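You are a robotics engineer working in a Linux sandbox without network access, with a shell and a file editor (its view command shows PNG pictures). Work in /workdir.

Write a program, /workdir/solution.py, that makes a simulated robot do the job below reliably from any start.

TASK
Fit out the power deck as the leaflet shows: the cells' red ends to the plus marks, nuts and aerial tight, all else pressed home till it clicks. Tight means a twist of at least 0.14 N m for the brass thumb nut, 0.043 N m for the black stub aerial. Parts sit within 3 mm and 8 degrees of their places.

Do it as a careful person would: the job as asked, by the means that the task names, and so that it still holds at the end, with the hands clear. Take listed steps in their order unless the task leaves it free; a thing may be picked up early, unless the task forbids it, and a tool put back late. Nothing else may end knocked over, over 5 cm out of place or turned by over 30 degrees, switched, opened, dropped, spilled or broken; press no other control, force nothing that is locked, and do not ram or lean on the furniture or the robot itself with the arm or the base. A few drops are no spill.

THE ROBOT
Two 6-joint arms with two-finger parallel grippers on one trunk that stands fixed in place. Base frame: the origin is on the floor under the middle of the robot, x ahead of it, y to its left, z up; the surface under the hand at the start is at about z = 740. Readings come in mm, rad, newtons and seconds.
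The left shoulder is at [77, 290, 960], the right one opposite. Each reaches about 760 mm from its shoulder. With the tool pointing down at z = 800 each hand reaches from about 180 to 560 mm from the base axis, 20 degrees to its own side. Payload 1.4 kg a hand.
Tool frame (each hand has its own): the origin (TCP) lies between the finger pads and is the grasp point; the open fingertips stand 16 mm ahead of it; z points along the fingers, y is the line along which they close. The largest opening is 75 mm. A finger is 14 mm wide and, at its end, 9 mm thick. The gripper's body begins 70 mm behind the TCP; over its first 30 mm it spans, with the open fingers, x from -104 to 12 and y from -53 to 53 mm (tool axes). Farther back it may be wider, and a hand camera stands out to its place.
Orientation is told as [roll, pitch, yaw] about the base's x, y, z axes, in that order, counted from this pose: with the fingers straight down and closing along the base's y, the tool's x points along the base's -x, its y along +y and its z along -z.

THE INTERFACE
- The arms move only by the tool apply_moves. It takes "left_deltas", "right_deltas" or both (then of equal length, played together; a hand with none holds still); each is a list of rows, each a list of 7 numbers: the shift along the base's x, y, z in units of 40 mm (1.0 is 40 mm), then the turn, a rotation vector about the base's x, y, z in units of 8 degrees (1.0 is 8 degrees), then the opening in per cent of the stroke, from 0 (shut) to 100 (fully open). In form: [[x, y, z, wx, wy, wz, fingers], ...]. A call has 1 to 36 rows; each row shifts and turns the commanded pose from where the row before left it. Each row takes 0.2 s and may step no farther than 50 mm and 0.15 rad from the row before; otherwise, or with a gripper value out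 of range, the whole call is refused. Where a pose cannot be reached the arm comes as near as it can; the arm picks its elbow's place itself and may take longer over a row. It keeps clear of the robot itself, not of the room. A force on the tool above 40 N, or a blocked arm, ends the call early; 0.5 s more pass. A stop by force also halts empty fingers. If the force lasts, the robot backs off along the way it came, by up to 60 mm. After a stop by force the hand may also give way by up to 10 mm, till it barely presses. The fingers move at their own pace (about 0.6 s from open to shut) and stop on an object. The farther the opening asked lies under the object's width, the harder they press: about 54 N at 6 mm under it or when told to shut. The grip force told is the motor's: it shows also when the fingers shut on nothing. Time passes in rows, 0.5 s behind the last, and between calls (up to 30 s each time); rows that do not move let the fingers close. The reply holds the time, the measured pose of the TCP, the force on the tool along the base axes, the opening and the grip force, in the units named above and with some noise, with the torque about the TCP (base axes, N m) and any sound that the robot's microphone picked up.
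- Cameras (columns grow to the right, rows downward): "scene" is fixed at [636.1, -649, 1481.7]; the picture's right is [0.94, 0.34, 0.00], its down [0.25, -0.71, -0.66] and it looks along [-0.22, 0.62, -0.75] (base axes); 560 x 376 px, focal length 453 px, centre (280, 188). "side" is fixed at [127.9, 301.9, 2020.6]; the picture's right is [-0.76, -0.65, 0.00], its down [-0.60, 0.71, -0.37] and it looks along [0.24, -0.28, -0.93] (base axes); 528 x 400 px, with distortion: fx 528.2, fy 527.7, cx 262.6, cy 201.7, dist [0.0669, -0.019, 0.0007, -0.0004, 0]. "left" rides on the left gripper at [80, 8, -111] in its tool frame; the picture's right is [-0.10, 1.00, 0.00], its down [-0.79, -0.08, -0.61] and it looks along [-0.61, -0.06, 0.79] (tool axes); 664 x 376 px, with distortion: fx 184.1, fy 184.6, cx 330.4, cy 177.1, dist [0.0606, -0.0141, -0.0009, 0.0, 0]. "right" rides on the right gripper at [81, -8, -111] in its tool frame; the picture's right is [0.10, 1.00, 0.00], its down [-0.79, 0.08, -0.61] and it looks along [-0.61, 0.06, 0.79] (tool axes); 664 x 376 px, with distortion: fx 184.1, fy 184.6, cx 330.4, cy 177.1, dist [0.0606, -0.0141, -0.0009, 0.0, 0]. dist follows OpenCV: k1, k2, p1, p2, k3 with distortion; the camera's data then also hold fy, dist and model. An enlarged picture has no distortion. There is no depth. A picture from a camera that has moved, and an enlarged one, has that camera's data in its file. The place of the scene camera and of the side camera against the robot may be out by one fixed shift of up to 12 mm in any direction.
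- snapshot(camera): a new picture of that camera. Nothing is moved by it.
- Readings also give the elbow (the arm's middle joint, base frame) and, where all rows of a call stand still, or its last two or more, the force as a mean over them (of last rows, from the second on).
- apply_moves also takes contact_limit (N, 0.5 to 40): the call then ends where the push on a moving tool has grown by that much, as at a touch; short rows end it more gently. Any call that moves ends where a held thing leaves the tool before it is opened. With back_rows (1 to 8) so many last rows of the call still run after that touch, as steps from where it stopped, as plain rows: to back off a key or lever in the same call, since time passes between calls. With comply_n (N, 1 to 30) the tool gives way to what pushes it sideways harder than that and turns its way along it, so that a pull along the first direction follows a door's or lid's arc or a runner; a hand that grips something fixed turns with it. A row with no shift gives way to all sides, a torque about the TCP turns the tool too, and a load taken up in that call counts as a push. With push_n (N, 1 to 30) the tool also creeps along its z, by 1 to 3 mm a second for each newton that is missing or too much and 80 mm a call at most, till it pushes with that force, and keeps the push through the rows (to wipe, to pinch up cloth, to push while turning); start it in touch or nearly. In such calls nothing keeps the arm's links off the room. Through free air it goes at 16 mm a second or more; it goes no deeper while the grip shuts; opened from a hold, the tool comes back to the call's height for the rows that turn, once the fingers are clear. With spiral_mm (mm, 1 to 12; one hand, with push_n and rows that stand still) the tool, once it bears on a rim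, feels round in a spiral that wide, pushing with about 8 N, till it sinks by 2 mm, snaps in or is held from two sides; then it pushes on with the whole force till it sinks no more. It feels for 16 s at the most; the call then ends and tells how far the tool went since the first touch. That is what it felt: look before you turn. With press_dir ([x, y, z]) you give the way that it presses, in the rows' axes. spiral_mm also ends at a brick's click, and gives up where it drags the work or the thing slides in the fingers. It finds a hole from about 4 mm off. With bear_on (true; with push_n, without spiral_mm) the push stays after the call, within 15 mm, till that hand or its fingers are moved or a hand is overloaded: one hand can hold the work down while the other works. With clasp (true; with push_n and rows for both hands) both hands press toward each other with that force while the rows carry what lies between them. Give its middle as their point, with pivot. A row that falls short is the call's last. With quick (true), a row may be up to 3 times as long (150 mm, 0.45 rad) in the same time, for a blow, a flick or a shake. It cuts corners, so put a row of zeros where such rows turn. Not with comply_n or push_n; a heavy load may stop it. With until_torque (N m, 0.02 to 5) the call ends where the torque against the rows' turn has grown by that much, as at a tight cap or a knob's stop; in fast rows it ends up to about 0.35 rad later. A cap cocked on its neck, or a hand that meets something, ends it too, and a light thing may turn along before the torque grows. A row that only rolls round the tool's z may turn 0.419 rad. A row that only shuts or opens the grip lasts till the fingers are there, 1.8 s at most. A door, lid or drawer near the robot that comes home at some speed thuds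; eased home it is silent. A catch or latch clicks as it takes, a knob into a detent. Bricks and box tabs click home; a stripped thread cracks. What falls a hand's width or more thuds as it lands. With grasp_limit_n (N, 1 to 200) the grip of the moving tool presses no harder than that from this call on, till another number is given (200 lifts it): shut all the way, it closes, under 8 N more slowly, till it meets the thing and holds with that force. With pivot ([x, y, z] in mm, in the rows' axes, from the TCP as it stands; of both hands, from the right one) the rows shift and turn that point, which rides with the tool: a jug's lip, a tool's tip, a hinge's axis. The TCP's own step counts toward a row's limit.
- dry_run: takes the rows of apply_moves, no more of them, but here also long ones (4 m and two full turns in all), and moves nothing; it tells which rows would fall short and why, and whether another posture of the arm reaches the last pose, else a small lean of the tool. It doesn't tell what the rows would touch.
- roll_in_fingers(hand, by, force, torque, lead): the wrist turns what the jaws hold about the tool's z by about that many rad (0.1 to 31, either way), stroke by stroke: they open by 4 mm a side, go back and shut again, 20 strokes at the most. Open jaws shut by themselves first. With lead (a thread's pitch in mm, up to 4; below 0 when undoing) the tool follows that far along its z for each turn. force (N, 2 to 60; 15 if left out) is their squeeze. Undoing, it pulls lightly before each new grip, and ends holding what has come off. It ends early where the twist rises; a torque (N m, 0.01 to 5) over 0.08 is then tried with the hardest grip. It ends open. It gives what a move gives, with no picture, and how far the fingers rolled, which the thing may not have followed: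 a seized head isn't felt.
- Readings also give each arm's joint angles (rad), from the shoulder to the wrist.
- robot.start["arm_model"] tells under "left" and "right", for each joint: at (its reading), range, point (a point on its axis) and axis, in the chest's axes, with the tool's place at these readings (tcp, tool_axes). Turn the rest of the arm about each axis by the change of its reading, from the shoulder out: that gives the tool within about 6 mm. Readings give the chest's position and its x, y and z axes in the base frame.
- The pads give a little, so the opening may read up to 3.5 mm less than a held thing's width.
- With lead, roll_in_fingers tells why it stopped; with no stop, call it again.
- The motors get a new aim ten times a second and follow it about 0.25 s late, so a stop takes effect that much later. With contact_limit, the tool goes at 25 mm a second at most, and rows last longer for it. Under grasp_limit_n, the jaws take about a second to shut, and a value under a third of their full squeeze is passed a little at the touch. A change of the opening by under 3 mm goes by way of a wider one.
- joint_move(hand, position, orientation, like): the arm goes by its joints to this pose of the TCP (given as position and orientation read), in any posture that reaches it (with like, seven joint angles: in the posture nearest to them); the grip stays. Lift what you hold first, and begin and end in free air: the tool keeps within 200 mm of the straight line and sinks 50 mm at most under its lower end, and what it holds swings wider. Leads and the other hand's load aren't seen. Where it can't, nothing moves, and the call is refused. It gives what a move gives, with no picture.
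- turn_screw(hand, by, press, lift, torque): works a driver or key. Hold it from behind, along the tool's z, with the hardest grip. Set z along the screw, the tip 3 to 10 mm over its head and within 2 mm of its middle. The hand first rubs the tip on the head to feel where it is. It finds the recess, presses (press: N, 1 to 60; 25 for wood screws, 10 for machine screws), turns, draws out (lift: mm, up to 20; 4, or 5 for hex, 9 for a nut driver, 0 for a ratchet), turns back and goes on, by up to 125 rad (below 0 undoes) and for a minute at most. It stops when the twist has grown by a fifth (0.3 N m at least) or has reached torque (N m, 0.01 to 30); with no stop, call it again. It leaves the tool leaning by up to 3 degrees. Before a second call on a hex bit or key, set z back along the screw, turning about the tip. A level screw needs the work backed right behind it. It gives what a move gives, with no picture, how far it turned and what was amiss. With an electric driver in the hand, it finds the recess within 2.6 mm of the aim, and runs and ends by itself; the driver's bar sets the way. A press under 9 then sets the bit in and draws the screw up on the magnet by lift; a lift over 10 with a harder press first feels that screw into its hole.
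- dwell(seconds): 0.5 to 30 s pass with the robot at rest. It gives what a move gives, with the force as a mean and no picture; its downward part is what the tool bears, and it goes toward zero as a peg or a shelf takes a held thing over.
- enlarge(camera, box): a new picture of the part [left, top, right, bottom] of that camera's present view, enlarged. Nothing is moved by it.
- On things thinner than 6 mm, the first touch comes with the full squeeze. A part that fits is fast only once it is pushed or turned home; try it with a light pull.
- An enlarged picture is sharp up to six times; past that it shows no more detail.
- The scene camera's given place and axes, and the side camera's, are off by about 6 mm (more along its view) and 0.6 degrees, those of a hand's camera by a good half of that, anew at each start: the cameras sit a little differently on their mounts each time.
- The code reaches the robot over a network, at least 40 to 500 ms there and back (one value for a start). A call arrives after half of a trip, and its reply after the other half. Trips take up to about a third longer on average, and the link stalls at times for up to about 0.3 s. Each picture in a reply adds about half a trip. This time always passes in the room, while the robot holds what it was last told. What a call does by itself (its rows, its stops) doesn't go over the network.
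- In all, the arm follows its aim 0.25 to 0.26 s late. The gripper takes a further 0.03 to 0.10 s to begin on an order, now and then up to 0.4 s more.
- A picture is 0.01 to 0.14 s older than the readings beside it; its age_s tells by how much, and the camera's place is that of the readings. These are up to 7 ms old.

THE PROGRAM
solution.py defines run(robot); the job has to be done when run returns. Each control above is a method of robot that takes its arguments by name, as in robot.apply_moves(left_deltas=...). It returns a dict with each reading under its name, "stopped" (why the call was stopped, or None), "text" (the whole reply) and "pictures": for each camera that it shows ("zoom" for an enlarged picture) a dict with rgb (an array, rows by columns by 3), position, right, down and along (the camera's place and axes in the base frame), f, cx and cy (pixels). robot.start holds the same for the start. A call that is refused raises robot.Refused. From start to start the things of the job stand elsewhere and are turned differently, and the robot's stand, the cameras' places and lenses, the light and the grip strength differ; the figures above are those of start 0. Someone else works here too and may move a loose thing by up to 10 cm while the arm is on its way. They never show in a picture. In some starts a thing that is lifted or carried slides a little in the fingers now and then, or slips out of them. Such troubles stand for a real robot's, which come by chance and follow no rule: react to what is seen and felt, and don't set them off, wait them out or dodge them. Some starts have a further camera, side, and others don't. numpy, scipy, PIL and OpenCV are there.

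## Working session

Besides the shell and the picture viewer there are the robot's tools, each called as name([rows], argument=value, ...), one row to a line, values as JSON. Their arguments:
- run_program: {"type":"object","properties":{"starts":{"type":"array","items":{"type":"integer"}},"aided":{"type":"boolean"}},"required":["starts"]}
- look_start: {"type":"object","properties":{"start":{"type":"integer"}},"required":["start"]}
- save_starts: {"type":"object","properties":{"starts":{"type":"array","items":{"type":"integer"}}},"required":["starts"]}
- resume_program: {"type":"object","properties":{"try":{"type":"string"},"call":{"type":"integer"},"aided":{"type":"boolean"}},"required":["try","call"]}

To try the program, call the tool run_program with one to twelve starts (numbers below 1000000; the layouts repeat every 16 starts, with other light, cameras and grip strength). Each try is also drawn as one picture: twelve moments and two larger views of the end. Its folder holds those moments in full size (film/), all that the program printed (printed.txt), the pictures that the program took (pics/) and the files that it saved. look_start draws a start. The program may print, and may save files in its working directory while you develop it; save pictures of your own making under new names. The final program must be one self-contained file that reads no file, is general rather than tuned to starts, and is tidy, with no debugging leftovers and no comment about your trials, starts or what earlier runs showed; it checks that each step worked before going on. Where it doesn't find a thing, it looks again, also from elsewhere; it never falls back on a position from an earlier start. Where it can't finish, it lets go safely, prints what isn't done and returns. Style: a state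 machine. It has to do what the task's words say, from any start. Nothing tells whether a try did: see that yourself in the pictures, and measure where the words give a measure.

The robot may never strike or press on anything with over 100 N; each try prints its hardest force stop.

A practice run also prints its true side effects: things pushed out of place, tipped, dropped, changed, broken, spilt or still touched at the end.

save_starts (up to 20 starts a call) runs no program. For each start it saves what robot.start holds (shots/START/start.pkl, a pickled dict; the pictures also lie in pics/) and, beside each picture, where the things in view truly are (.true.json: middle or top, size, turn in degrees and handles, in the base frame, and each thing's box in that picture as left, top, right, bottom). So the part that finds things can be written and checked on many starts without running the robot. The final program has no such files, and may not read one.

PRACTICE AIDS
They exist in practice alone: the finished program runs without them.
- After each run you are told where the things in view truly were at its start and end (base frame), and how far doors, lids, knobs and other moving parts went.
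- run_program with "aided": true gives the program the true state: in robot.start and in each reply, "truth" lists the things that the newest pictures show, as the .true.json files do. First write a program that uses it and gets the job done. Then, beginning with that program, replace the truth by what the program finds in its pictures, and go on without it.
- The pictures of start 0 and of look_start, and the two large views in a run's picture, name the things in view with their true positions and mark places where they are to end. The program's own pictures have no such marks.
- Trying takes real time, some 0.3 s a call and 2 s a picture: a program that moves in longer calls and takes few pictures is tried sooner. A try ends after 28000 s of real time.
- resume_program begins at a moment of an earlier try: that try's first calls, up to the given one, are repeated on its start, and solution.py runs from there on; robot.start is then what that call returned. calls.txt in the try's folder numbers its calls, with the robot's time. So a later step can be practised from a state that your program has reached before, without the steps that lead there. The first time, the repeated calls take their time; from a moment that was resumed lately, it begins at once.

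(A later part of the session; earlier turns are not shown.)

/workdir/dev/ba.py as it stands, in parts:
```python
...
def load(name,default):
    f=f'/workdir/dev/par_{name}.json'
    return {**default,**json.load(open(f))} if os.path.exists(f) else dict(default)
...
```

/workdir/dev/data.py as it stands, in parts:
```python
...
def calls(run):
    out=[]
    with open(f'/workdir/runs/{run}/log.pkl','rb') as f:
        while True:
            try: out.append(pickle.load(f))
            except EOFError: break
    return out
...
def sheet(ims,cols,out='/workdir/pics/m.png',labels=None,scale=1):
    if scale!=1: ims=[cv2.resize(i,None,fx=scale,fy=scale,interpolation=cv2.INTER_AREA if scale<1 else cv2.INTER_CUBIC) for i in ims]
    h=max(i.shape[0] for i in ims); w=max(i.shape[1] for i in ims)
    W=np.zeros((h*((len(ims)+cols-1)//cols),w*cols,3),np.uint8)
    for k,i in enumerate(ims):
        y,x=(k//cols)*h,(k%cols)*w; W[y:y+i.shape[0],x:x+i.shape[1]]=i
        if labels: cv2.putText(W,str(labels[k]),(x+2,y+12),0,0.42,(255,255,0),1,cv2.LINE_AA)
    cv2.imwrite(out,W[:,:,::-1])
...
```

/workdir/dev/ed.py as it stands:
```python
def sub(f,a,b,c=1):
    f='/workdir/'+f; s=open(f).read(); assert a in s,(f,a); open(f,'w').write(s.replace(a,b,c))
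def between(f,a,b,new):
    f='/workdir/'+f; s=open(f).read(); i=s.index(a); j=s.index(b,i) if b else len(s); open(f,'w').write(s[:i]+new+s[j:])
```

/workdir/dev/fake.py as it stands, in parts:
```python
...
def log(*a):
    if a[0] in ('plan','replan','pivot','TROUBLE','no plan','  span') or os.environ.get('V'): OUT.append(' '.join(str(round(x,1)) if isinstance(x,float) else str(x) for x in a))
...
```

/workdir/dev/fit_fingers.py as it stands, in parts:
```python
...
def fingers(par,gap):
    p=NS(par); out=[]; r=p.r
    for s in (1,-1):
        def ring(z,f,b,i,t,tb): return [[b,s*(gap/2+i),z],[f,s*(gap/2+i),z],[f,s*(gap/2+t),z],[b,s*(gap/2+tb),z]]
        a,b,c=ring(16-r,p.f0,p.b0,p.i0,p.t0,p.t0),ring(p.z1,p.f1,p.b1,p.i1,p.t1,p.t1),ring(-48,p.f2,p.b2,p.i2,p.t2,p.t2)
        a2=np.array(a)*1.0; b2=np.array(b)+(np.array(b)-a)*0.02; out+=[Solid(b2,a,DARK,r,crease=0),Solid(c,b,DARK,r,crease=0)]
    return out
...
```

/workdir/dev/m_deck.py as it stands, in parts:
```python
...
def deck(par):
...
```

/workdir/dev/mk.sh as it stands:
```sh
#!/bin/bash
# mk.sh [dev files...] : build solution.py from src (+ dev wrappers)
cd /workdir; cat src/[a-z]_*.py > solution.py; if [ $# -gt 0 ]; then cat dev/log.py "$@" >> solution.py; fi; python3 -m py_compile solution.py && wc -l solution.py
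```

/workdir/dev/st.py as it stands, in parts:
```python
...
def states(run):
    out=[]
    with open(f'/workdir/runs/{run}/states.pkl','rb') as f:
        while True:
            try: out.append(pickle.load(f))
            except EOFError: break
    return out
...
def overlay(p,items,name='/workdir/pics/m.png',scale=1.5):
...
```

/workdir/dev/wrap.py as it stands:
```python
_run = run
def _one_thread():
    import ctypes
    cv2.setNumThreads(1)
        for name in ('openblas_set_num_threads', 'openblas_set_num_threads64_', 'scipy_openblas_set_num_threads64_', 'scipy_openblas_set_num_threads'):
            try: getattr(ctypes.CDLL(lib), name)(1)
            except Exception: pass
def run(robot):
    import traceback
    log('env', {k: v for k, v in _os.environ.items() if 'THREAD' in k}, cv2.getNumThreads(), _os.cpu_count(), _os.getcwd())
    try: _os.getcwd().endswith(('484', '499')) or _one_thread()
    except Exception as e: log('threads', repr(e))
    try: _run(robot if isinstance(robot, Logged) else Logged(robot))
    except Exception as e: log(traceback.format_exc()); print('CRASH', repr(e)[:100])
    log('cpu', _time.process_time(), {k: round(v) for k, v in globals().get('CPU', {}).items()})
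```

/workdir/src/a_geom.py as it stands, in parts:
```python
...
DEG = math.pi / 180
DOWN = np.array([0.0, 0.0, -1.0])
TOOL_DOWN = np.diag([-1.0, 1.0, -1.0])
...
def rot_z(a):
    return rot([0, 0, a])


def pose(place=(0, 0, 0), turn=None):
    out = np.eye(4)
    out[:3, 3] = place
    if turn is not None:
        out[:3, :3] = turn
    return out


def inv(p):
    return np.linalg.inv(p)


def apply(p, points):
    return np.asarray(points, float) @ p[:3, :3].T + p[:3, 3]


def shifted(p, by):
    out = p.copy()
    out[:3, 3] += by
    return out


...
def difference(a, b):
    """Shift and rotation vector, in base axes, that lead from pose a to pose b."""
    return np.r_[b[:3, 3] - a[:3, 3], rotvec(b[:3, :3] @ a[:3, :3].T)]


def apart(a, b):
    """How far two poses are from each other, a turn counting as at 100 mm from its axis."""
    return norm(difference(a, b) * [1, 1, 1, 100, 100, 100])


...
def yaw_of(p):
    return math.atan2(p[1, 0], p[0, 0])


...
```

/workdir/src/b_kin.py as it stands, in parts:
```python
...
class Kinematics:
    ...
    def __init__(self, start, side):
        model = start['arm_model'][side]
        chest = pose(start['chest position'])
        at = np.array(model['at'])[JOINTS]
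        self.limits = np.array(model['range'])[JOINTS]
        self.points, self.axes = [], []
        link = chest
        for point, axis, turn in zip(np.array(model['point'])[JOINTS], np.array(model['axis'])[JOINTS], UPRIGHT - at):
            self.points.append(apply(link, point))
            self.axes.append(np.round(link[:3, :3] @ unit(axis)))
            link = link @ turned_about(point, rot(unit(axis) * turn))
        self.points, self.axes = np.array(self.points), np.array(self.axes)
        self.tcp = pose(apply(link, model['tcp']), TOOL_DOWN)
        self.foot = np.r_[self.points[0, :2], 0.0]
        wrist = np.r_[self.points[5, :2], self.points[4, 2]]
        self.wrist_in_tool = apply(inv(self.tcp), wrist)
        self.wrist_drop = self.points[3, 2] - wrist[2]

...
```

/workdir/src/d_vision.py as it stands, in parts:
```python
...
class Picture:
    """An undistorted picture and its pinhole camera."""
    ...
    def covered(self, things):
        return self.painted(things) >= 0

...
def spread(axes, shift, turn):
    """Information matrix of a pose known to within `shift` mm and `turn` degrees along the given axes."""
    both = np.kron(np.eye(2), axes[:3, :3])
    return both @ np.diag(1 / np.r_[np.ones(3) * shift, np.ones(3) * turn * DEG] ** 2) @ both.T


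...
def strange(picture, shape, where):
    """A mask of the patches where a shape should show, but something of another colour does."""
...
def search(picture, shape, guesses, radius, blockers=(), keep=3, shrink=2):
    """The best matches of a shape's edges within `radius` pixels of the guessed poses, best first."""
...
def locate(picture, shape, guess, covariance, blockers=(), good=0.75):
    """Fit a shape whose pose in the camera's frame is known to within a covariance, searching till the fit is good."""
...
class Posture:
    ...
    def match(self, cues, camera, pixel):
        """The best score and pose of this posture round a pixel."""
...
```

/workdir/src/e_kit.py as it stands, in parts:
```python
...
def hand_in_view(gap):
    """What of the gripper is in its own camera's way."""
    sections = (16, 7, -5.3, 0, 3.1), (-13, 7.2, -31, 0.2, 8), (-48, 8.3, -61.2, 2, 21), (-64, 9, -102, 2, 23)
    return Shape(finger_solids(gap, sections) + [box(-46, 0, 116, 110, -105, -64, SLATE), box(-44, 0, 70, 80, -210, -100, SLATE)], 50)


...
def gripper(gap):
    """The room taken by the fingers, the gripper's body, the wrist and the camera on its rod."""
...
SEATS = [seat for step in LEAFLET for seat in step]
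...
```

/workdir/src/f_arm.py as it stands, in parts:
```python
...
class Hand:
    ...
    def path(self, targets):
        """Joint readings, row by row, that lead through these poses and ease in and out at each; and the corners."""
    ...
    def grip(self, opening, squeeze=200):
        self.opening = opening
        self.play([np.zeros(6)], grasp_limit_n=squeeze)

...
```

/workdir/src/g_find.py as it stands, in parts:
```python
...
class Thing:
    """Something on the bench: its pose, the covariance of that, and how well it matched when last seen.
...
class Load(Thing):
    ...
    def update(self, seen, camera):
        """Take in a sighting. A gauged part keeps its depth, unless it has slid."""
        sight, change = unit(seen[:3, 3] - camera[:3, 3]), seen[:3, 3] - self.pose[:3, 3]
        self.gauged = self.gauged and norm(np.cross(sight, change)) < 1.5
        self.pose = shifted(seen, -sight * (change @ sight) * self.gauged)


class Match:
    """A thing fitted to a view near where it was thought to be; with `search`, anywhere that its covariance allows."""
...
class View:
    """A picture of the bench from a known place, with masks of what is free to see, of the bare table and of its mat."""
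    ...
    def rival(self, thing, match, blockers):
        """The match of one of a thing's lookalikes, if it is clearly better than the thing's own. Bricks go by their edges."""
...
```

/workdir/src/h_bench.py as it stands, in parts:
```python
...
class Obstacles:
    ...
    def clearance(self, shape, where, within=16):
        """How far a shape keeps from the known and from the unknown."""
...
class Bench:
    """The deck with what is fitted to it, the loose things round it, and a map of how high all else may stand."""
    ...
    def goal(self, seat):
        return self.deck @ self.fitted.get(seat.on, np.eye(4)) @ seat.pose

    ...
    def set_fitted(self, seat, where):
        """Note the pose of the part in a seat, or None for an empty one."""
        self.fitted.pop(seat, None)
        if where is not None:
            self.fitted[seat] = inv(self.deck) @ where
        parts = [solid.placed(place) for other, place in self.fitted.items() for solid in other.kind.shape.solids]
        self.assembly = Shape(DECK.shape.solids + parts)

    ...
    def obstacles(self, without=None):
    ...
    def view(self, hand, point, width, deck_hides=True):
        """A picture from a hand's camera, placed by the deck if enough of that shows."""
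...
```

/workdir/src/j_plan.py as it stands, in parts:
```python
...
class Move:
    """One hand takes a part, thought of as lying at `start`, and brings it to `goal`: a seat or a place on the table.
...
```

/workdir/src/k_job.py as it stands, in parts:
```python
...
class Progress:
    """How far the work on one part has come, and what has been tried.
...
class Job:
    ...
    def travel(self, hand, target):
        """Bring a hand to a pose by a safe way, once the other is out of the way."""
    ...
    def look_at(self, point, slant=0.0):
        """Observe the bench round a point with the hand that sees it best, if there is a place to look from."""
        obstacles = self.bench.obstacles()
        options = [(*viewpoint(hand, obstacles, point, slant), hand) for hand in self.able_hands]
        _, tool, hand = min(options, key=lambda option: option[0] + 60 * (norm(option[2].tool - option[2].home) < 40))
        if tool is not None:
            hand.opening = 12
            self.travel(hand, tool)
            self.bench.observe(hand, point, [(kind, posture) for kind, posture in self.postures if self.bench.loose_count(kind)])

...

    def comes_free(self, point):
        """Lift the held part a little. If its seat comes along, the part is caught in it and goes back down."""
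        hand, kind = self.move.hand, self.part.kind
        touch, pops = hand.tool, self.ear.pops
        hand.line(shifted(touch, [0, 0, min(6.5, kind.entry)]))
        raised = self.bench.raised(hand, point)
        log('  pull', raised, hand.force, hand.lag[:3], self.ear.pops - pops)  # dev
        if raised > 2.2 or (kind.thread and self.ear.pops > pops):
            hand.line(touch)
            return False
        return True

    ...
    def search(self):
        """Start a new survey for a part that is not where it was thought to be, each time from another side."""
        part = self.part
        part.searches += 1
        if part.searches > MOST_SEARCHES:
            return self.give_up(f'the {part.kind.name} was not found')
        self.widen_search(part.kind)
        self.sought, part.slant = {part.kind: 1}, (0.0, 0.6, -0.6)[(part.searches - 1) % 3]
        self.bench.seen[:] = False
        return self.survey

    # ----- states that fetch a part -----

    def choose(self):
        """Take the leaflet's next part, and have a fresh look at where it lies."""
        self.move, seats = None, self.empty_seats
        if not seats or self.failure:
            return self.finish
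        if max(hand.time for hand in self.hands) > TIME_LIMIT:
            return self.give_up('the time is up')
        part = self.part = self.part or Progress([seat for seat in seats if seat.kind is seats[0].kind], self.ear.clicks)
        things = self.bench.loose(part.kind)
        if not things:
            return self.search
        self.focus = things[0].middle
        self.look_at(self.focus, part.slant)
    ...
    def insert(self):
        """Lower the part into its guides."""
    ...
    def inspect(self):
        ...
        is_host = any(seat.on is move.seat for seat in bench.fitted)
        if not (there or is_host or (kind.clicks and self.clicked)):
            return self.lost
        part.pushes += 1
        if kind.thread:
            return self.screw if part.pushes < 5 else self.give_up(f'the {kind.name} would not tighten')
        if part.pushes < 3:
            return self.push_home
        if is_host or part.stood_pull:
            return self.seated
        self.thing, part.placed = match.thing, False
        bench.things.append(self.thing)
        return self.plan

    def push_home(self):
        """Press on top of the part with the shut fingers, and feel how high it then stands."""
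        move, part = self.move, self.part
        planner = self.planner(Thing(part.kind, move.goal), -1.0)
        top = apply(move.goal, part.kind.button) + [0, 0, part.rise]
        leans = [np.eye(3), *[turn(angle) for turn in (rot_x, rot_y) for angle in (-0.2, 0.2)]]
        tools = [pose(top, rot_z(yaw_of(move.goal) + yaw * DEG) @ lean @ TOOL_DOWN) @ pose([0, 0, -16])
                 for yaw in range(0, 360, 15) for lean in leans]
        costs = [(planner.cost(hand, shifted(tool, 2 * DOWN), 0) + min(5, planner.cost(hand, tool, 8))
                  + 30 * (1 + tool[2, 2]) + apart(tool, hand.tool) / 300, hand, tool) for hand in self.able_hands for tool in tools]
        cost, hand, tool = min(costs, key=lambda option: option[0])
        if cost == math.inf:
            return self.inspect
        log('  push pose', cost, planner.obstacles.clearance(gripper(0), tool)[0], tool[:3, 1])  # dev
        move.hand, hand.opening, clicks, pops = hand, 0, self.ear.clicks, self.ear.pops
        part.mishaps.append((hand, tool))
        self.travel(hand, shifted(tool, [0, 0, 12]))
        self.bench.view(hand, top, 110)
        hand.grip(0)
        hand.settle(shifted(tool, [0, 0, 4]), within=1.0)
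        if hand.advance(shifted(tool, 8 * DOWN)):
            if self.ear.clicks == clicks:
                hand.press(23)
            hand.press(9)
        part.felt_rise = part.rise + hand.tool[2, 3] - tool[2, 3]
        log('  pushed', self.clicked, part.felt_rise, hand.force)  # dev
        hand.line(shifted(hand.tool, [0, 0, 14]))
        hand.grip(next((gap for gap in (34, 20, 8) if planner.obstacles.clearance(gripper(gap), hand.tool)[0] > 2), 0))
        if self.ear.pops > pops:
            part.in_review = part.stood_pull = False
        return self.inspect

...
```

View /workdir/pics/m.png

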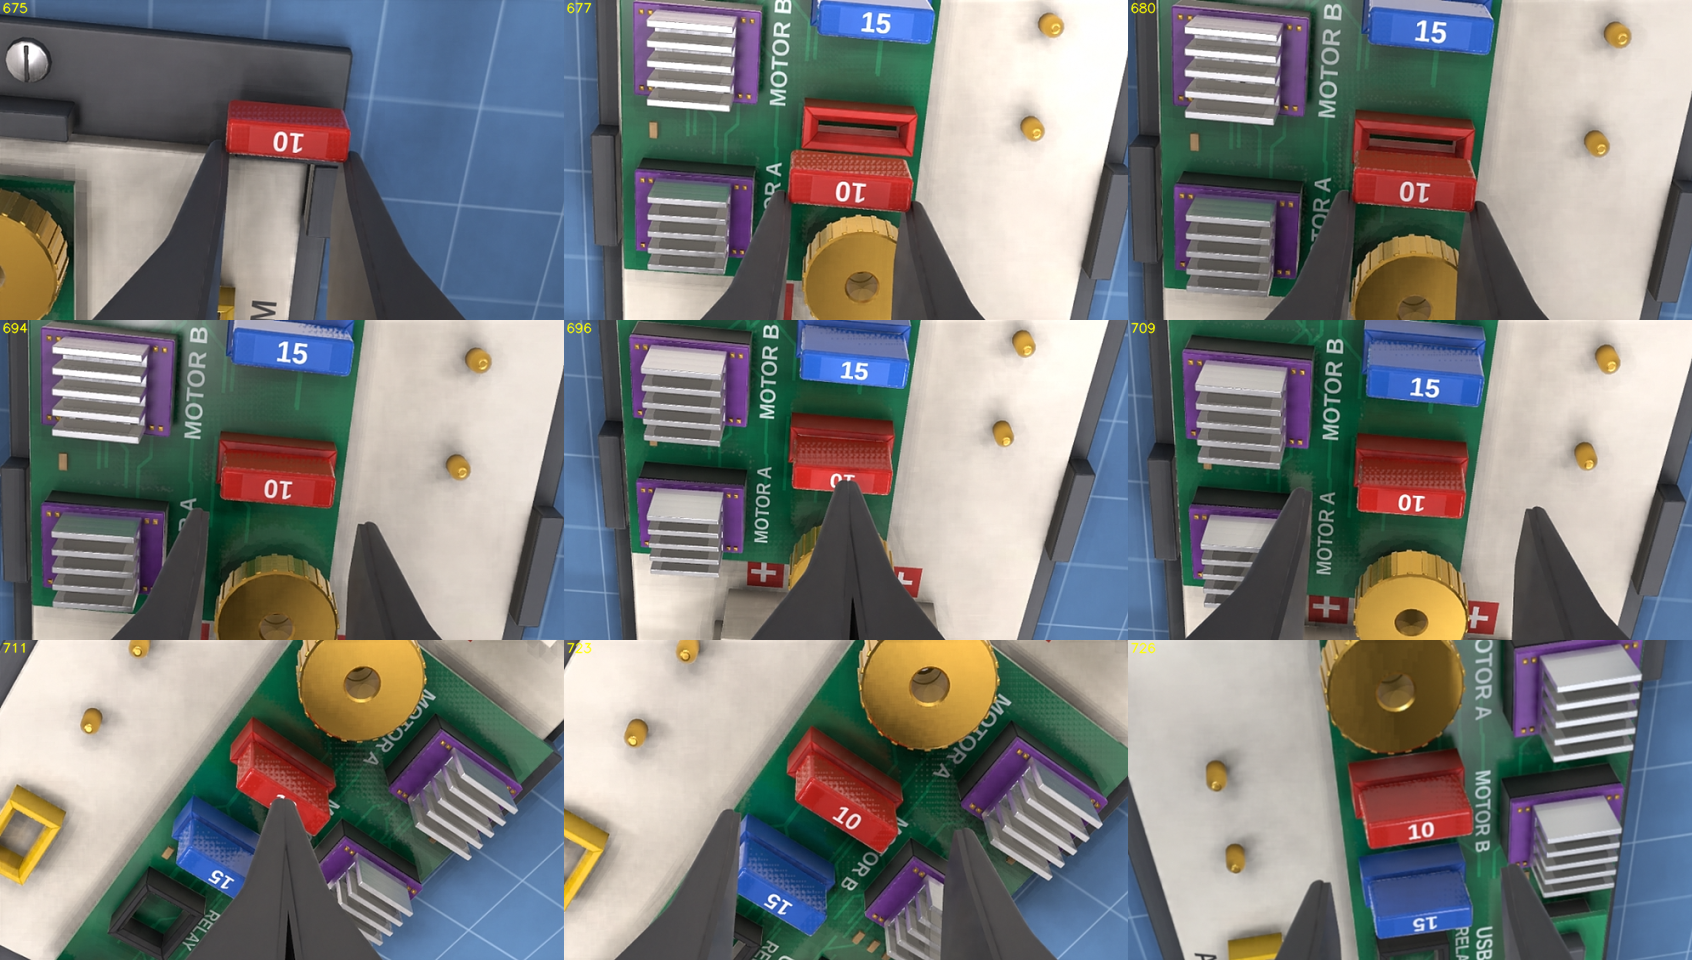

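```bash
cd /workdir && cat runs/027_start811/pics/726_zoom.json | head -30 | tr -d '\n ' ; echo; cat > dev/tr.py <<'EOF'
# replay pictures of a tidy run against a nominal assembly
exec(open('/workdir/dev/st.py').read()); import json
def pic(run,n):
    m=json.load(open(f'/workdir/runs/{run}/pics/{n:03d}_zoom.json')); m['rgb']=cv2.imread(f'/workdir/runs/{run}/pics/{n:03d}_zoom.png')[:,:,::-1].copy(); return Picture(m)
def world(deck,upto):
    b=Bench(deck)
    for s in SEATS:
        if s.kind is upto: return b,s
        b.set_fitted(s,b.goal(s))
MOUNT=pose([80,8,-111],np.array([[-.10,1,0],[-.79,-.08,-.61],[-.61,-.06,.79]]).T)
def view_of(b,p,gap,side,hides):
    mount=MOUNT.copy()
    if side=='right': mount=pose([81,-8,-111],np.array([[.10,1,0],[-.79,.08,-.61],[-.61,.06,.79]]).T)
    mount[:3,:3]=Rotation.from_matrix(mount[:3,:3]).as_matrix()
    blockers=[(hand_in_view(gap),inv(mount),1.0)]; guess=inv(p.told)@b.deck
    best=None
    for s in (3,6,10):
        fit=locate(p,b.assembly,guess,np.linalg.inv(spread(guess,s,s/3)),blockers,good=.8)
        if best is None or fit.support>best.support: best=fit
        if best.score>.75: break
    cam=b.deck@inv(best.pose); hidden=p.covered(blockers); deck=best.pose
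    if hides:
        hidden|=p.covered([(b.assembly,deck,1.0)])&~strange(p,b.assembly,deck); blockers=blockers+[(b.assembly,deck,-.3)]
    print(' deck fit %.2f'%best.score,best.count)
    return View(p,cam,b.deck,blockers,hidden)
if __name__=='__main__':
    b,seat=world(pose([330,-10,749],rot_z(-90*DEG)),RED_FUSE); goal=b.goal(seat); kind=RED_FUSE; ims=[]
    for n,gap,side,hides in ((694,24,'right',0),(709,34,'right',0),(723,34,'left',0),(726,30,'left',1),(726,30,'left',0)):
        p=pic('027_start811',n); v=view_of(b,p,gap,side,hides)
        if hides: m=Match(v,Thing(kind,goal),search=True)
        else: m=max((Match(v,Thing(kind,shifted(goal,[0,0,r]),np.linalg.inv(spread(np.eye(4),[.5,.5,2],2))),[(b.assembly,inv(v.camera)@b.deck,-.3)],search=True) for r in (0,4)),key=lambda m:m.agreement)
        print(n,hides,'agreement %.2f score %.2f'%(m.agreement,m.fit.score),m.fit.count,(difference(goal,m.thing.pose)/[1,1,1,DEG,DEG,DEG]).round(1))
        if hides:
            r=v.rival(Thing(kind,goal),m,[]); print('  rival',r and r.agreement)
        im=overlay(p,[(kind.shape,m.fit.pose),(b.assembly,inv(v.camera)@b.deck)],None,1); im[~v.free&(np.indices(v.free.shape).sum(0)%6==0)]=255; ims.append(im)
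    sheet(ims,3,scale=.85)
EOF
OPENBLAS_NUM_THREADS=1 python3 dev/tr.py; cat > /tmp/h.py <<'EOF'
import sys,glob; sys.path.insert(0,'/workdir/dev')
from data import *
import collections; C=collections.Counter()
for r in sorted(glob.glob('/workdir/runs/02[56]_*')):
    for n,name,kw,rep,dt in calls(r.split('/')[-1]):
        if 'heard' in rep or 'heard' in rep.get('text',''): C[name,rep.get('heard')]+=1
print(C)
EOF
python3 /tmp/h.py
```

```text
{"position":[316.3,71.9,918.9],"right":[0.9833,-0.074,0.1664],"down":[-0.1706,-0.6945,0.6991],"along":[0.0637,-0.7157,-0.6955],"f":1110.7,"cx":319.7,"cy":416.3,"age_s":0.09}
 deck fit 0.80 896
694 0 agreement 0.84 score 0.92 105 [-0.2 -0.3 -0.6 -2.4  0.3  0.2]
 deck fit 0.78 884
709 0 agreement 0.83 score 0.92 125 [ 0.1 -0.2 -1.  -0.5  0.5  0.9]
 deck fit 0.78 838
723 0 agreement 0.84 score 0.91 126 [-0.2  0.4  0.8 -1.6 -0.4  0.3]
 deck fit 0.82 937
726 1 agreement 0.59 score 0.95 128 [-0.4  0.7  0.2  0.2  0.8  0. ]
  rivals [(0.59, 0.95, 56), (0.11, 0.62, 26)]
  rival None
 deck fit 0.82 937
726 0 agreement 0.76 score 0.95 128 [-0.2  0.4 -0.1 -0.2  0.3  0.3]
Counter({('apply_moves', 'snap'): 293, ('apply_moves', 'pop'): 32, ('apply_moves', 'thud'): 1})
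```

View /workdir/pics/m.png

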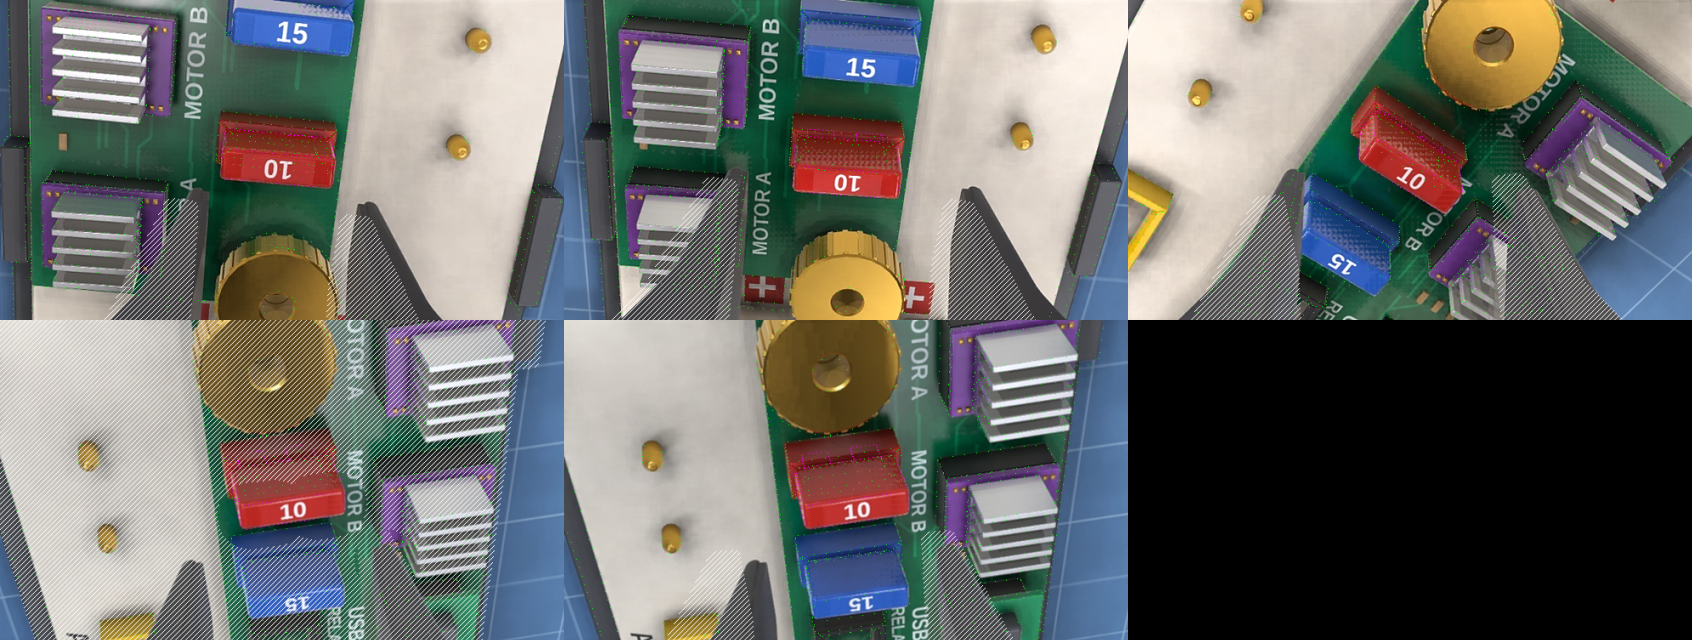

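```bash
cd /workdir && cat > /tmp/h.py <<'EOF'
exec(open('/workdir/dev/st.py').read()); import re
for r in sorted(glob.glob('/workdir/runs/02[3456]_*')):
    run=r.split('/')[-1]
    try: S=states(run); L=open(r+'/dbg.txt').read().splitlines()
    except Exception as e: continue
    ev=[(int(l.split()[0]),l.split()[-1]) for l in L if re.match(r'\d+\s+said',l) and re.search('pop|snap',l)]
    for k,(n,w) in enumerate(ev):
        if w=='pop':
            s=[s for s in S if s[0]<n][-1]
            if s[2]!='aerial':
                nxt=[(m,[s for s in S if s[0]<m][-1][1:3]) for m,w in ev[k+1:k+3]]
                print(run,n,s[1:3],'prev',ev[k-1],'next',nxt)
EOF
OPENBLAS_NUM_THREADS=1 python3 /tmp/h.py; for r in runs/02[56]_*; do grep -h "pushed" $r/dbg.txt | awk -v r=$r '{printf "%s:%s:%s:%s ", substr(r,15),$1,$3,$4}'; done; echo
```

```text
023_start133 421 ('release', 'clamp') prev (418, 'snap') next [(432, ('push_home', 'clamp')), (459, ('insert', 'charger'))]
023_start134 523 ('pick', 'blue fuse') prev (501, 'snap') next [(768, ('press', 'cell')), (801, ('align', 'clamp'))]
023_start134 801 ('align', 'clamp') prev (768, 'snap') next []
023_start137 404 ('release', 'clamp') prev (401, 'snap') next [(412, ('push_home', 'clamp')), (463, ('insert', 'charger'))]
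023_start142 421 ('release', 'clamp') prev (419, 'snap') next [(430, ('push_home', 'clamp')), (462, ('insert', 'charger'))]
024_start354 455 ('release', 'clamp') prev (449, 'snap') next [(464, ('push_home', 'clamp')), (514, ('insert', 'charger'))]
024_start358 395 ('release', 'clamp') prev (393, 'snap') next [(403, ('push_home', 'clamp')), (431, ('insert', 'charger'))]
024_start358 507 ('pick', 'blue fuse') prev (493, 'snap') next [(568, ('insert', 'blue fuse')), (608, ('push_home', 'clamp'))]
024_start364 865 ('push_home', 'receiver') prev (864, 'snap') next []
025_start410 383 ('release', 'clamp') prev (381, 'snap') next [(391, ('push_home', 'clamp')), (418, ('insert', 'charger'))]
025_start430 422 ('release', 'clamp') prev (421, 'snap') next [(431, ('push_home', 'clamp')), (478, ('insert', 'charger'))]
025_start459 495 ('release', 'clamp') prev (493, 'snap') next [(504, ('push_home', 'clamp')), (543, ('insert', 'charger'))]
026_start608 401 ('release', 'clamp') prev (399, 'snap') next [(411, ('push_home', 'clamp')), (442, ('insert', 'charger'))]
026_start625 429 ('release', 'clamp') prev (423, 'snap') next [(437, ('push_home', 'clamp')), (465, ('insert', 'charger'))]
026_start676 443 ('release', 'clamp') prev (442, 'snap') next [(451, ('push_home', 'clamp')), (452, ('push_home', 'clamp'))]
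026_start676 452 ('push_home', 'clamp') prev (451, 'snap') next [(453, ('push_home', 'clamp')), (478, ('insert', 'charger'))]
026_start710 519 ('pick', 'blue fuse') prev (501, 'snap') next [(576, ('insert', 'blue fuse')), (606, ('push_home', 'clamp'))]
026_start761 390 ('release', 'clamp') prev (388, 'snap') next [(399, ('push_home', 'clamp')), (453, ('insert', 'charger'))]
389:937:True:-0.04 410:394:True:-0.02 410:852:True:-0.19 412:1080:True:1.76 412:1348:True:2.8 430:435:True:0.21 430:964:True:-0.41 447:964:True:0.34 459:506:True:0.38 459:832:True:1.56 459:934:True:-0.87 459:1027:True:-0.15 471:1096:True:0.25 484:899:True:-0.19 492:409:True:2.06 492:825:True:2.97 499:857:True:0.32 503:345:True:0.83 503:906:True:-0.2 506:719:True:0.93 506:974:True:0.45 608:413:True:-0.23 608:600:True:-0.14 608:899:True:0.58 625:440:True:0.61 625:547:True:1.02 625:888:True:0.17 642:929:True:-0.71 659:946:True:0.43 676:455:True:0.83 676:614:True:0.53 676:1068:True:2.07 676:1206:True:0.44 693:430:True:-0.54 693:557:True:-0.03 693:773:True:-0.08 693:952:True:-0.62 710:597:False:0.05 710:608:True:1.32 710:734:True:2.29 710:913:True:0.3 727:589:True:0.94 727:970:True:-0.16 744:470:True:0.88 744:866:True:0.37 761:401:True:1.38 761:499:True:0.62 761:1023:True:0.19 778:784:True:-0.05 778:872:True:0.17 796:427:True:2.19 796:860:True:3.34 796:870:True:3.42 
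```

```bash
cd /workdir && cat > /tmp/e.py <<'EOF'
exec(open('/workdir/dev/ed.py').read())
f='src/k_job.py'
sub(f,'''        self.bench.seen[:] = False
        return self.survey

''','''        self.bench.seen[:] = False
        return self.check_seat if part.tries and part.kind.clicks and part.searches % 2 else self.survey

    def check_seat(self):
        """A part in a socket of its own colour hardly shows from afar, so look at its seat from close by."""
        part = self.part
        seat = part.seats[part.searches // 2 % len(part.seats)]
        goal, part.rise = self.bench.goal(seat), 0.0
        cost, hand, tool = self.pressing_pose(goal)
        if cost == math.inf:
            return self.survey
        hand.opening = 0
        self.travel(hand, shifted(tool, [0, 0, 22]))
        self.move, part.placed = Move(0.0, hand, goal=goal, seat=seat), True
        return self.inspect

''')
sub(f,'''    def comes_free(self, point):''','''    def pressing_pose(self, goal):
        """The least cost of pressing on top of the part at this pose, the hand for it and the pose of its shut fingers."""
        planner = self.planner(Thing(self.part.kind, goal), -1.0)
        top = apply(goal, self.part.kind.button) + [0, 0, self.part.rise]
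        leans = [np.eye(3), *[turn(angle) for turn in (rot_x, rot_y) for angle in (-0.2, 0.2)]]
        tools = [pose(top, rot_z(yaw_of(goal) + yaw * DEG) @ lean @ TOOL_DOWN) @ pose([0, 0, -16])
                 for yaw in range(0, 360, 15) for lean in leans]
        costs = [(planner.cost(hand, shifted(tool, 2 * DOWN), 0) + min(5, planner.cost(hand, tool, 8))
                  + 30 * (1 + tool[2, 2]) + apart(tool, hand.tool) / 300, hand, tool) for hand in self.able_hands for tool in tools]
        return min(costs, key=lambda option: option[0])

    def comes_free(self, point):''')
sub(f,'''        planner = self.planner(Thing(part.kind, move.goal), -1.0)
        top = apply(move.goal, part.kind.button) + [0, 0, part.rise]
        leans = [np.eye(3), *[turn(angle) for turn in (rot_x, rot_y) for angle in (-0.2, 0.2)]]
        tools = [pose(top, rot_z(yaw_of(move.goal) + yaw * DEG) @ lean @ TOOL_DOWN) @ pose([0, 0, -16])
                 for yaw in range(0, 360, 15) for lean in leans]
        costs = [(planner.cost(hand, shifted(tool, 2 * DOWN), 0) + min(5, planner.cost(hand, tool, 8))
                  + 30 * (1 + tool[2, 2]) + apart(tool, hand.tool) / 300, hand, tool) for hand in self.able_hands for tool in tools]
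        cost, hand, tool = min(costs, key=lambda option: option[0])
        if cost == math.inf:
            return self.inspect
        log('  push pose', cost, planner.obstacles.clearance(gripper(0), tool)[0], tool[:3, 1])  # dev
''','''        cost, hand, tool = self.pressing_pose(move.goal)
        if cost == math.inf:
            return self.inspect
        log('  push pose', cost, tool[:3, 1])  # dev
''')
sub(f,"        self.bench.view(hand, top, 110)\n","        self.bench.view(hand, apply(tool, [0, 0, 16]), 110)\n")
sub(f,'''        hand.grip(next((gap for gap in (34, 20, 8) if planner.obstacles.clearance(gripper(gap), hand.tool)[0] > 2), 0))
''','''        obstacles = self.bench.obstacles()
        hand.grip(next((gap for gap in (34, 20, 8) if obstacles.clearance(gripper(gap), hand.tool)[0] > 2), 0))
''')
sub(f,'''        if is_host or part.stood_pull:
            return self.seated
        self.thing, part.placed = match.thing, False
''','''        if is_host or part.stood_pull or (part.pushes > 3 and there and part.rise < 1.8):
            return self.seated
        # With no click to go by, the part is gripped anew and tried with a pull.
        self.thing, part.placed, part.seen_twice = match.thing, False, True
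''')
EOF
python3 /tmp/e.py; cat dev/log.py | head -60; cat dev/fake.py | sed -n 1,37p; sed -n 50,90p dev/fake.py
```

```text
# ---- development only ----
import pickle as _pickle, time as _time
np.set_printoptions(precision=2, suppress=True, linewidth=200)
_LOG = None; _R = [None]
def log(*a):
    global _LOG
    if _LOG is None: _LOG = open('dbg.txt', 'w', buffering=1)
    if a and isinstance(a[0], str) and a[0] == 'sight':
        _, h, fit, guess = a; d = difference(guess, fit.pose)
        if fit.count: d = motion_at(fit.pose[:3, :3] @ fit.outline.points.mean(0)) @ d
        a = ('sight', h.side, 'score %.2f' % fit.score, fit.count, d[:3], d[3:] / DEG)
    print(_R[0].n - 1 if _R[0] else '', *[round(x, 2) if isinstance(x, float) else x for x in a], file=_LOG)
def keep(tag, **things):
    with open('keep.pkl', 'ab') as f: _pickle.dump((_R[0].n - 1, tag, things), f)
class Logged:
    def __init__(self, robot):
        self._r = robot; self.Refused = robot.Refused; self.start = robot.start; self.log = []; self.n = 0
        self.f = open('log.pkl', 'wb'); _R[0] = self
        self._put('start', {}, robot.start, 0)
    def _put(self, name, kw, r, dt):
        r2 = dict(r); r2['pictures'] = {c: {k: v for k, v in p.items() if k != 'rgb'} for c, p in r.get('pictures', {}).items()}
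        _pickle.dump((self.n, name, kw, r2, dt), self.f); self.f.flush(); self.n += 1
    def __getattr__(self, name):
        def call(**kw):
            t = _time.time()
            r = getattr(self._r, name)(**kw)
            self._put(name, kw, r, _time.time() - t)
            return r
        return call
# logic test without the simulator: the world is as the program believes it
import sys,os; os.makedirs('/tmp/fake',exist_ok=True)
exec(open('/workdir/dev/st.py').read()); import json,time
LAY={int(k):v for k,v in json.load(open('/workdir/dev/layouts.json')).items()}
DK={n:(380,40,-90) for n in range(16)}; DK.update({0:(380,-60,-90),6:(330,-110,-90),9:(380,-110,-90),12:(346,262,-45),**{k:(330,-10,-90) for k in (3,4,10,11,15)}})
NAMES={'green main board':BOARD,'brass thumb nut':NUT,'teal round cell':CELL,'orange cell clamp':CLAMP,'finned motor driver':DRIVER,'green charger module':CHARGER,'red fuse':RED_FUSE,'blue fuse':BLUE_FUSE,'black relay':RELAY,'grey radio receiver':RECEIVER,'black stub aerial':AERIAL,'yellow arming link':LINK}
OUT=[]
def log(*a):
    if a[0] in ('plan','replan','pivot','TROUBLE','no plan','  span') or os.environ.get('V'): OUT.append(' '.join(str(round(x,1)) if isinstance(x,float) else str(x) for x in a))
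class Fake:
    class Refused(Exception): pass
    def __init__(s,n):
        s.start=pickle.load(open(f'/workdir/shots/{n}/start.pkl','rb')); s.r={k:v for k,v in s.start.items() if k!='pictures'}; s.calls=s.rows=0; s.turned=0
        s.aim={h:tool_pose(s.r[h+'_position'],s.r[h+'_orientation']) for h in ('left','right')}
    def apply_moves(s,grasp_limit_n=None,**kw):
        (k,rows),=kw.items(); h=k[:-7]; hand=[x for x in s.job.hands if x.side==h][0]; job=s.job; s.calls+=1; s.rows+=len(rows); before=s.aim[h]
        for r in rows:
            assert norm(r[:3])*40<=50 and norm(r[3:6])*8*DEG<=.15,r
            s.aim[h]=moved(s.aim[h],np.r_[np.array(r[:3])*40,np.array(r[3:6])*8*DEG])
            if hand.kinematics.inverse(s.aim[h]) is None: OUT.append('UNREACHABLE ROW')
        p=s.aim[h].copy(); low=apply(p,gripper(20).corners)[:,2].min()-TABLE_Z; rep=dict(s.r,stopped=None,text=''); gap=rows[-1][6]*.75
        if hand.held:
            w=p@hand.held.pose; low=min(low,hand.held.kind.lowest(w)-TABLE_Z)
            if job.move.seat is not None and norm((w-job.move.goal)[:2,3])<4: low=min(low,(w-job.move.goal)[2,3]-(4.5 if hand.held.kind is NUT else 2.5)*bool(hand.held.kind.thread))
            if s.state=='gauge': low=min(low,(w-job.move.goal)[2,3])
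        if gap==0 and s.state!='push_home': gap=job.move.grasp.width-1
        s.r['t']+=1.2+.2*len(rows)
        push=max(0,-low); p[2,3]+=push*(1-.16*2.2); T=0.04
        if push>3 and hand.held and hand.held.kind.clicks and not job.clicked and job.move.seat: rep['heard']='snap'
        if s.state=='screw' and rows[-1][6]==0:
            s.turned-=sum(r[5] for r in rows)*8*DEG
            if s.turned>12: T=0.4 if s.turned>17 else .15; p=turned_about(p[:3,3],rot_z(T/10))@p
        elif s.state!='screw': s.turned=0
        s.r.update({h+'_position':p[:3,3].tolist(),h+'_orientation':Rotation.from_matrix(p[:3,:3]@TOOL_DOWN).as_euler('xyz').tolist(),h+'_finger_gap':gap,h+'_contact_force':[0,0,2.2*push],h+'_wrist_torque':[0,0,T]})
        rep.update(s.r); return rep
class V: camera=np.eye(4); blockers=[]; rival=staticmethod(lambda *a:None)
Bench.view=lambda s,hand,*a,**k:V; Bench.observe=Bench.measure_board=lambda *a:None
            if K is CELL: p[2,3]+=t['foot_top_z'][0]-740
            b.things.append(Thing(K,p)); b.ceiling[np.linalg.norm((b.places-t['centre'])[...,:2],axis=2)<K.radius+40]=0
    only=os.environ.get('ONLY')
    if only:
        first=min(i for i,s in enumerate(SEATS) if any(w in s.kind.name for w in only.split(',')))
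        for s in SEATS[:first]: b.things.remove(b.loose(s.kind)[0]); b.set_fitted(s,b.goal(s))
        Job.empty_seats=property(lambda j:[s for s in SEATS if s not in j.bench.fitted and any(w in s.kind.name for w in only.split(','))])
    job.sought={}; return r,job
def go(r,job):
    state=job.choose
    while state:
        r.state=getattr(state,'__name__','recover')
        try: state=state()
        except Trouble as e: OUT.append('in '+r.state); state=functools.partial(job.recover,e)
def brief():
    import re
    s=' | '.join(OUT); OUT.clear()
    s=re.sub(r'(plan [^|]*) rough',r'RR \1',s)
    s=re.sub(r'plan (?:\w+ )?(\w{3,4})\w* ([lr])\w+ tilt ([\d.]+) cost ([\d.]+) seat (None)?[^|]*',lambda m:'%s %s%.0f(%s)%s '%(m[1],m[2].upper(),float(m[3]),m[4],'>' if m[5] else ''),s)
    s=re.sub(r'pivot wall \[ *([-\d.]+) +([-\d.]+)[^]]*\] lean ([\d.]+) slant ([-\d.]+) by ([\d.]+)[^|]*',lambda m:'P%.0f,%.0f/%.0f/%.0f '%(float(m[1]),float(m[2]),float(m[3]),float(m[5])),s)
    s=re.sub(r'replan tilt ([\d.]+) cost ([\d.]+) (None)?[^|]*',lambda m:'r%.0f(%s)%s '%(float(m[1]),m[2],'>' if m[3] else ''),s)
    return re.sub(r'  span (\d+) \d+',r's\1',s).replace('| ','')
if __name__=='__main__':
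  for n in map(int,sys.argv[1:]):
    r,job=world(n); t=time.time(); go(r,job); print(n,'\n'.join(OUT) if os.environ.get('V') else brief(),'calls',r.calls,'rows',r.rows,'t',round(r.r['t']),job.failure,len(job.empty_seats),'%.0fs'%(time.time()-t),flush=True)
```

save_starts(starts=[811])

```text
shots/811: start.pkl, pics/000_scene.true.json, pics/000_right.true.json, pics/000_left.true.json, pics/000_side.true.json
```

```bash
cd /workdir && cat > /tmp/mkx.py <<'EOF'
import pickle
s=pickle.load(open('/workdir/shots/3/start.pkl','rb'))
import os,time
for _ in range(60):
    if os.path.exists('/workdir/shots/811/start.pkl'): break
    time.sleep(1)
s=pickle.load(open('/workdir/shots/811/start.pkl','rb'))
import numpy as np
def plain(x):
    if isinstance(x,dict): return {k:plain(v) for k,v in x.items()}
    if isinstance(x,(list,tuple,np.ndarray)): return [plain(v) for v in x]
    return x.item() if isinstance(x,np.generic) else x
open('/workdir/dev/x_811.py','w').write('''
_BASE = %r
def _begin(robot):
    start = dict(_BASE); start.update(robot.dwell(seconds=0.5)); start.update(_BASE)
    start['pictures'] = {side: robot.snapshot(camera=side)['pictures'][side] for side in ('left', 'right')}
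    robot.start = start
    job = Job(robot); b = job.bench = Bench(pose([330, -10, 749], rot_z(-90 * DEG)))
    for h in job.hands: h.opening = h.gap
    for seat in SEATS:
        if seat.kind is RED_FUSE: break
        b.set_fitted(seat, b.goal(seat))
    job.ear.clicks = 8; job.ear.pops = 1; job.ear.popped_at = b.goal(seat)[:3, 3]
    job.part = Progress([seat], job.ear.clicks); job.part.tries = 1
    Job.empty_seats = property(lambda j: [s for s in SEATS[:SEATS.index(seat) + 1] if s not in j.bench.fitted])
    def survey(self=job, old=Job.survey):
        Job.survey = old
        return job.choose
    Job.survey = survey
    return job, job.calibrate
''' % plain({k:s[k] for k in ('arm_model','chest position')}))
EOF
python3 /tmp/mkx.py && dev/mk.sh dev/x_run.py dev/x_811.py dev/wrap.py
```

```text
3128 solution.py
```

resume_program(try="027_start811", call=677, aided=false)

```text
start 811: the program ran to its end; ended at 2527 s after 319 calls; force stops 0; side effects: none; picture: runs/029_start811/film.png
truly, at the start (base frame, mm): green main board middle [448.0, 207.0, 755.0], turned -82.0 degrees; brass thumb nut middle [232.0, -158.0, 749.0], turned 78.0 degrees; brass thumb nut middle [528.0, 125.0, 749.0], turned 84.0 degrees; teal round cell middle [265.0, 166.0, 749.0], turned 88.0 degrees; teal round cell middle [287.0, 246.0, 749.0], turned -161.0 degrees; orange cell clamp middle [588.0, -295.0, 745.0], turned -57.0 degrees; finned motor driver middle [550.0, -207.0, 750.0], turned 170.0 degrees; finned motor driver middle [420.0, -284.0, 750.0], turned -79.0 degrees; green charger module middle [280.0, -219.0, 748.0], turned 136.0 degrees; red fuse middle [353.0, -203.0, 743.0], turned -129.0 degrees; blue fuse middle [426.0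, 67.0, 743.0], turned 76.0 degrees; black relay middle [558.0, -50.0, 752.0], turned 64.0 degrees; grey radio receiver middle [522.0, 187.0, 750.0], turned -143.0 degrees; black stub aerial middle [395.0, -222.0, 771.0], turned 159.0 degrees; yellow arming link middle [561.0, -90.0, 756.0], turned -29.0 degrees; cream power deck middle [330.0, -10.0, 761.0], turned -90.0 degrees
truly, at the end (base frame, mm): green main board middle [349.0, -57.0, 762.0], turned -91.0 degrees; brass thumb nut middle [330.0, -108.0, 768.0], turned -32.0 degrees; brass thumb nut middle [330.0, -4.0, 768.0], turned 97.0 degrees; teal round cell middle [347.0, 56.0, 763.0], turned -90.0 degrees; teal round cell middle [313.0, 56.0, 763.0], turned -90.0 degrees; orange cell clamp middle [330.0, 78.0, 778.0], turned -90.0 degrees; finned motor driver middle [363.0, -43.0, 769.0], turned -90.0 degrees; finned motor driver middle [363.0, -13.0, 769.0], turned -90.0 degrees; green charger module middle [363.0, -83.0, 767.0], turned -90.0 degrees; red fuse middle [331.0, -21.0, 768.0], turned -72.0 degrees; blue fuse middle [333.0, -52.0, 769.0], turned 90.0 degrees; black relay middle [558.0, -50.0, 752.0], turned 64.0 degrees; grey radio receiver middle [522.0, 187.0, 750.0], turned -143.0 degrees; black stub aerial middle [395.0, -222.0, 771.0], turned 159.0 degrees; yellow arming link middle [561.0, -90.0, 756.0], turned -29.0 degrees; black mudguard middle [275.0, -405.0, 750.0], turned -88.0 degrees
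truly, parts that move: pickup rear right wheel turns from 0 (shut) to 360 (open) degrees: 0 at the start, 0 to 0 on the way, 0 at the end; pickup rear left wheel turns from 0 (shut) to 360 (open) degrees: 0 at the start, 0 to 0 on the way, 0 at the end
END the red fuse was not found 1
```

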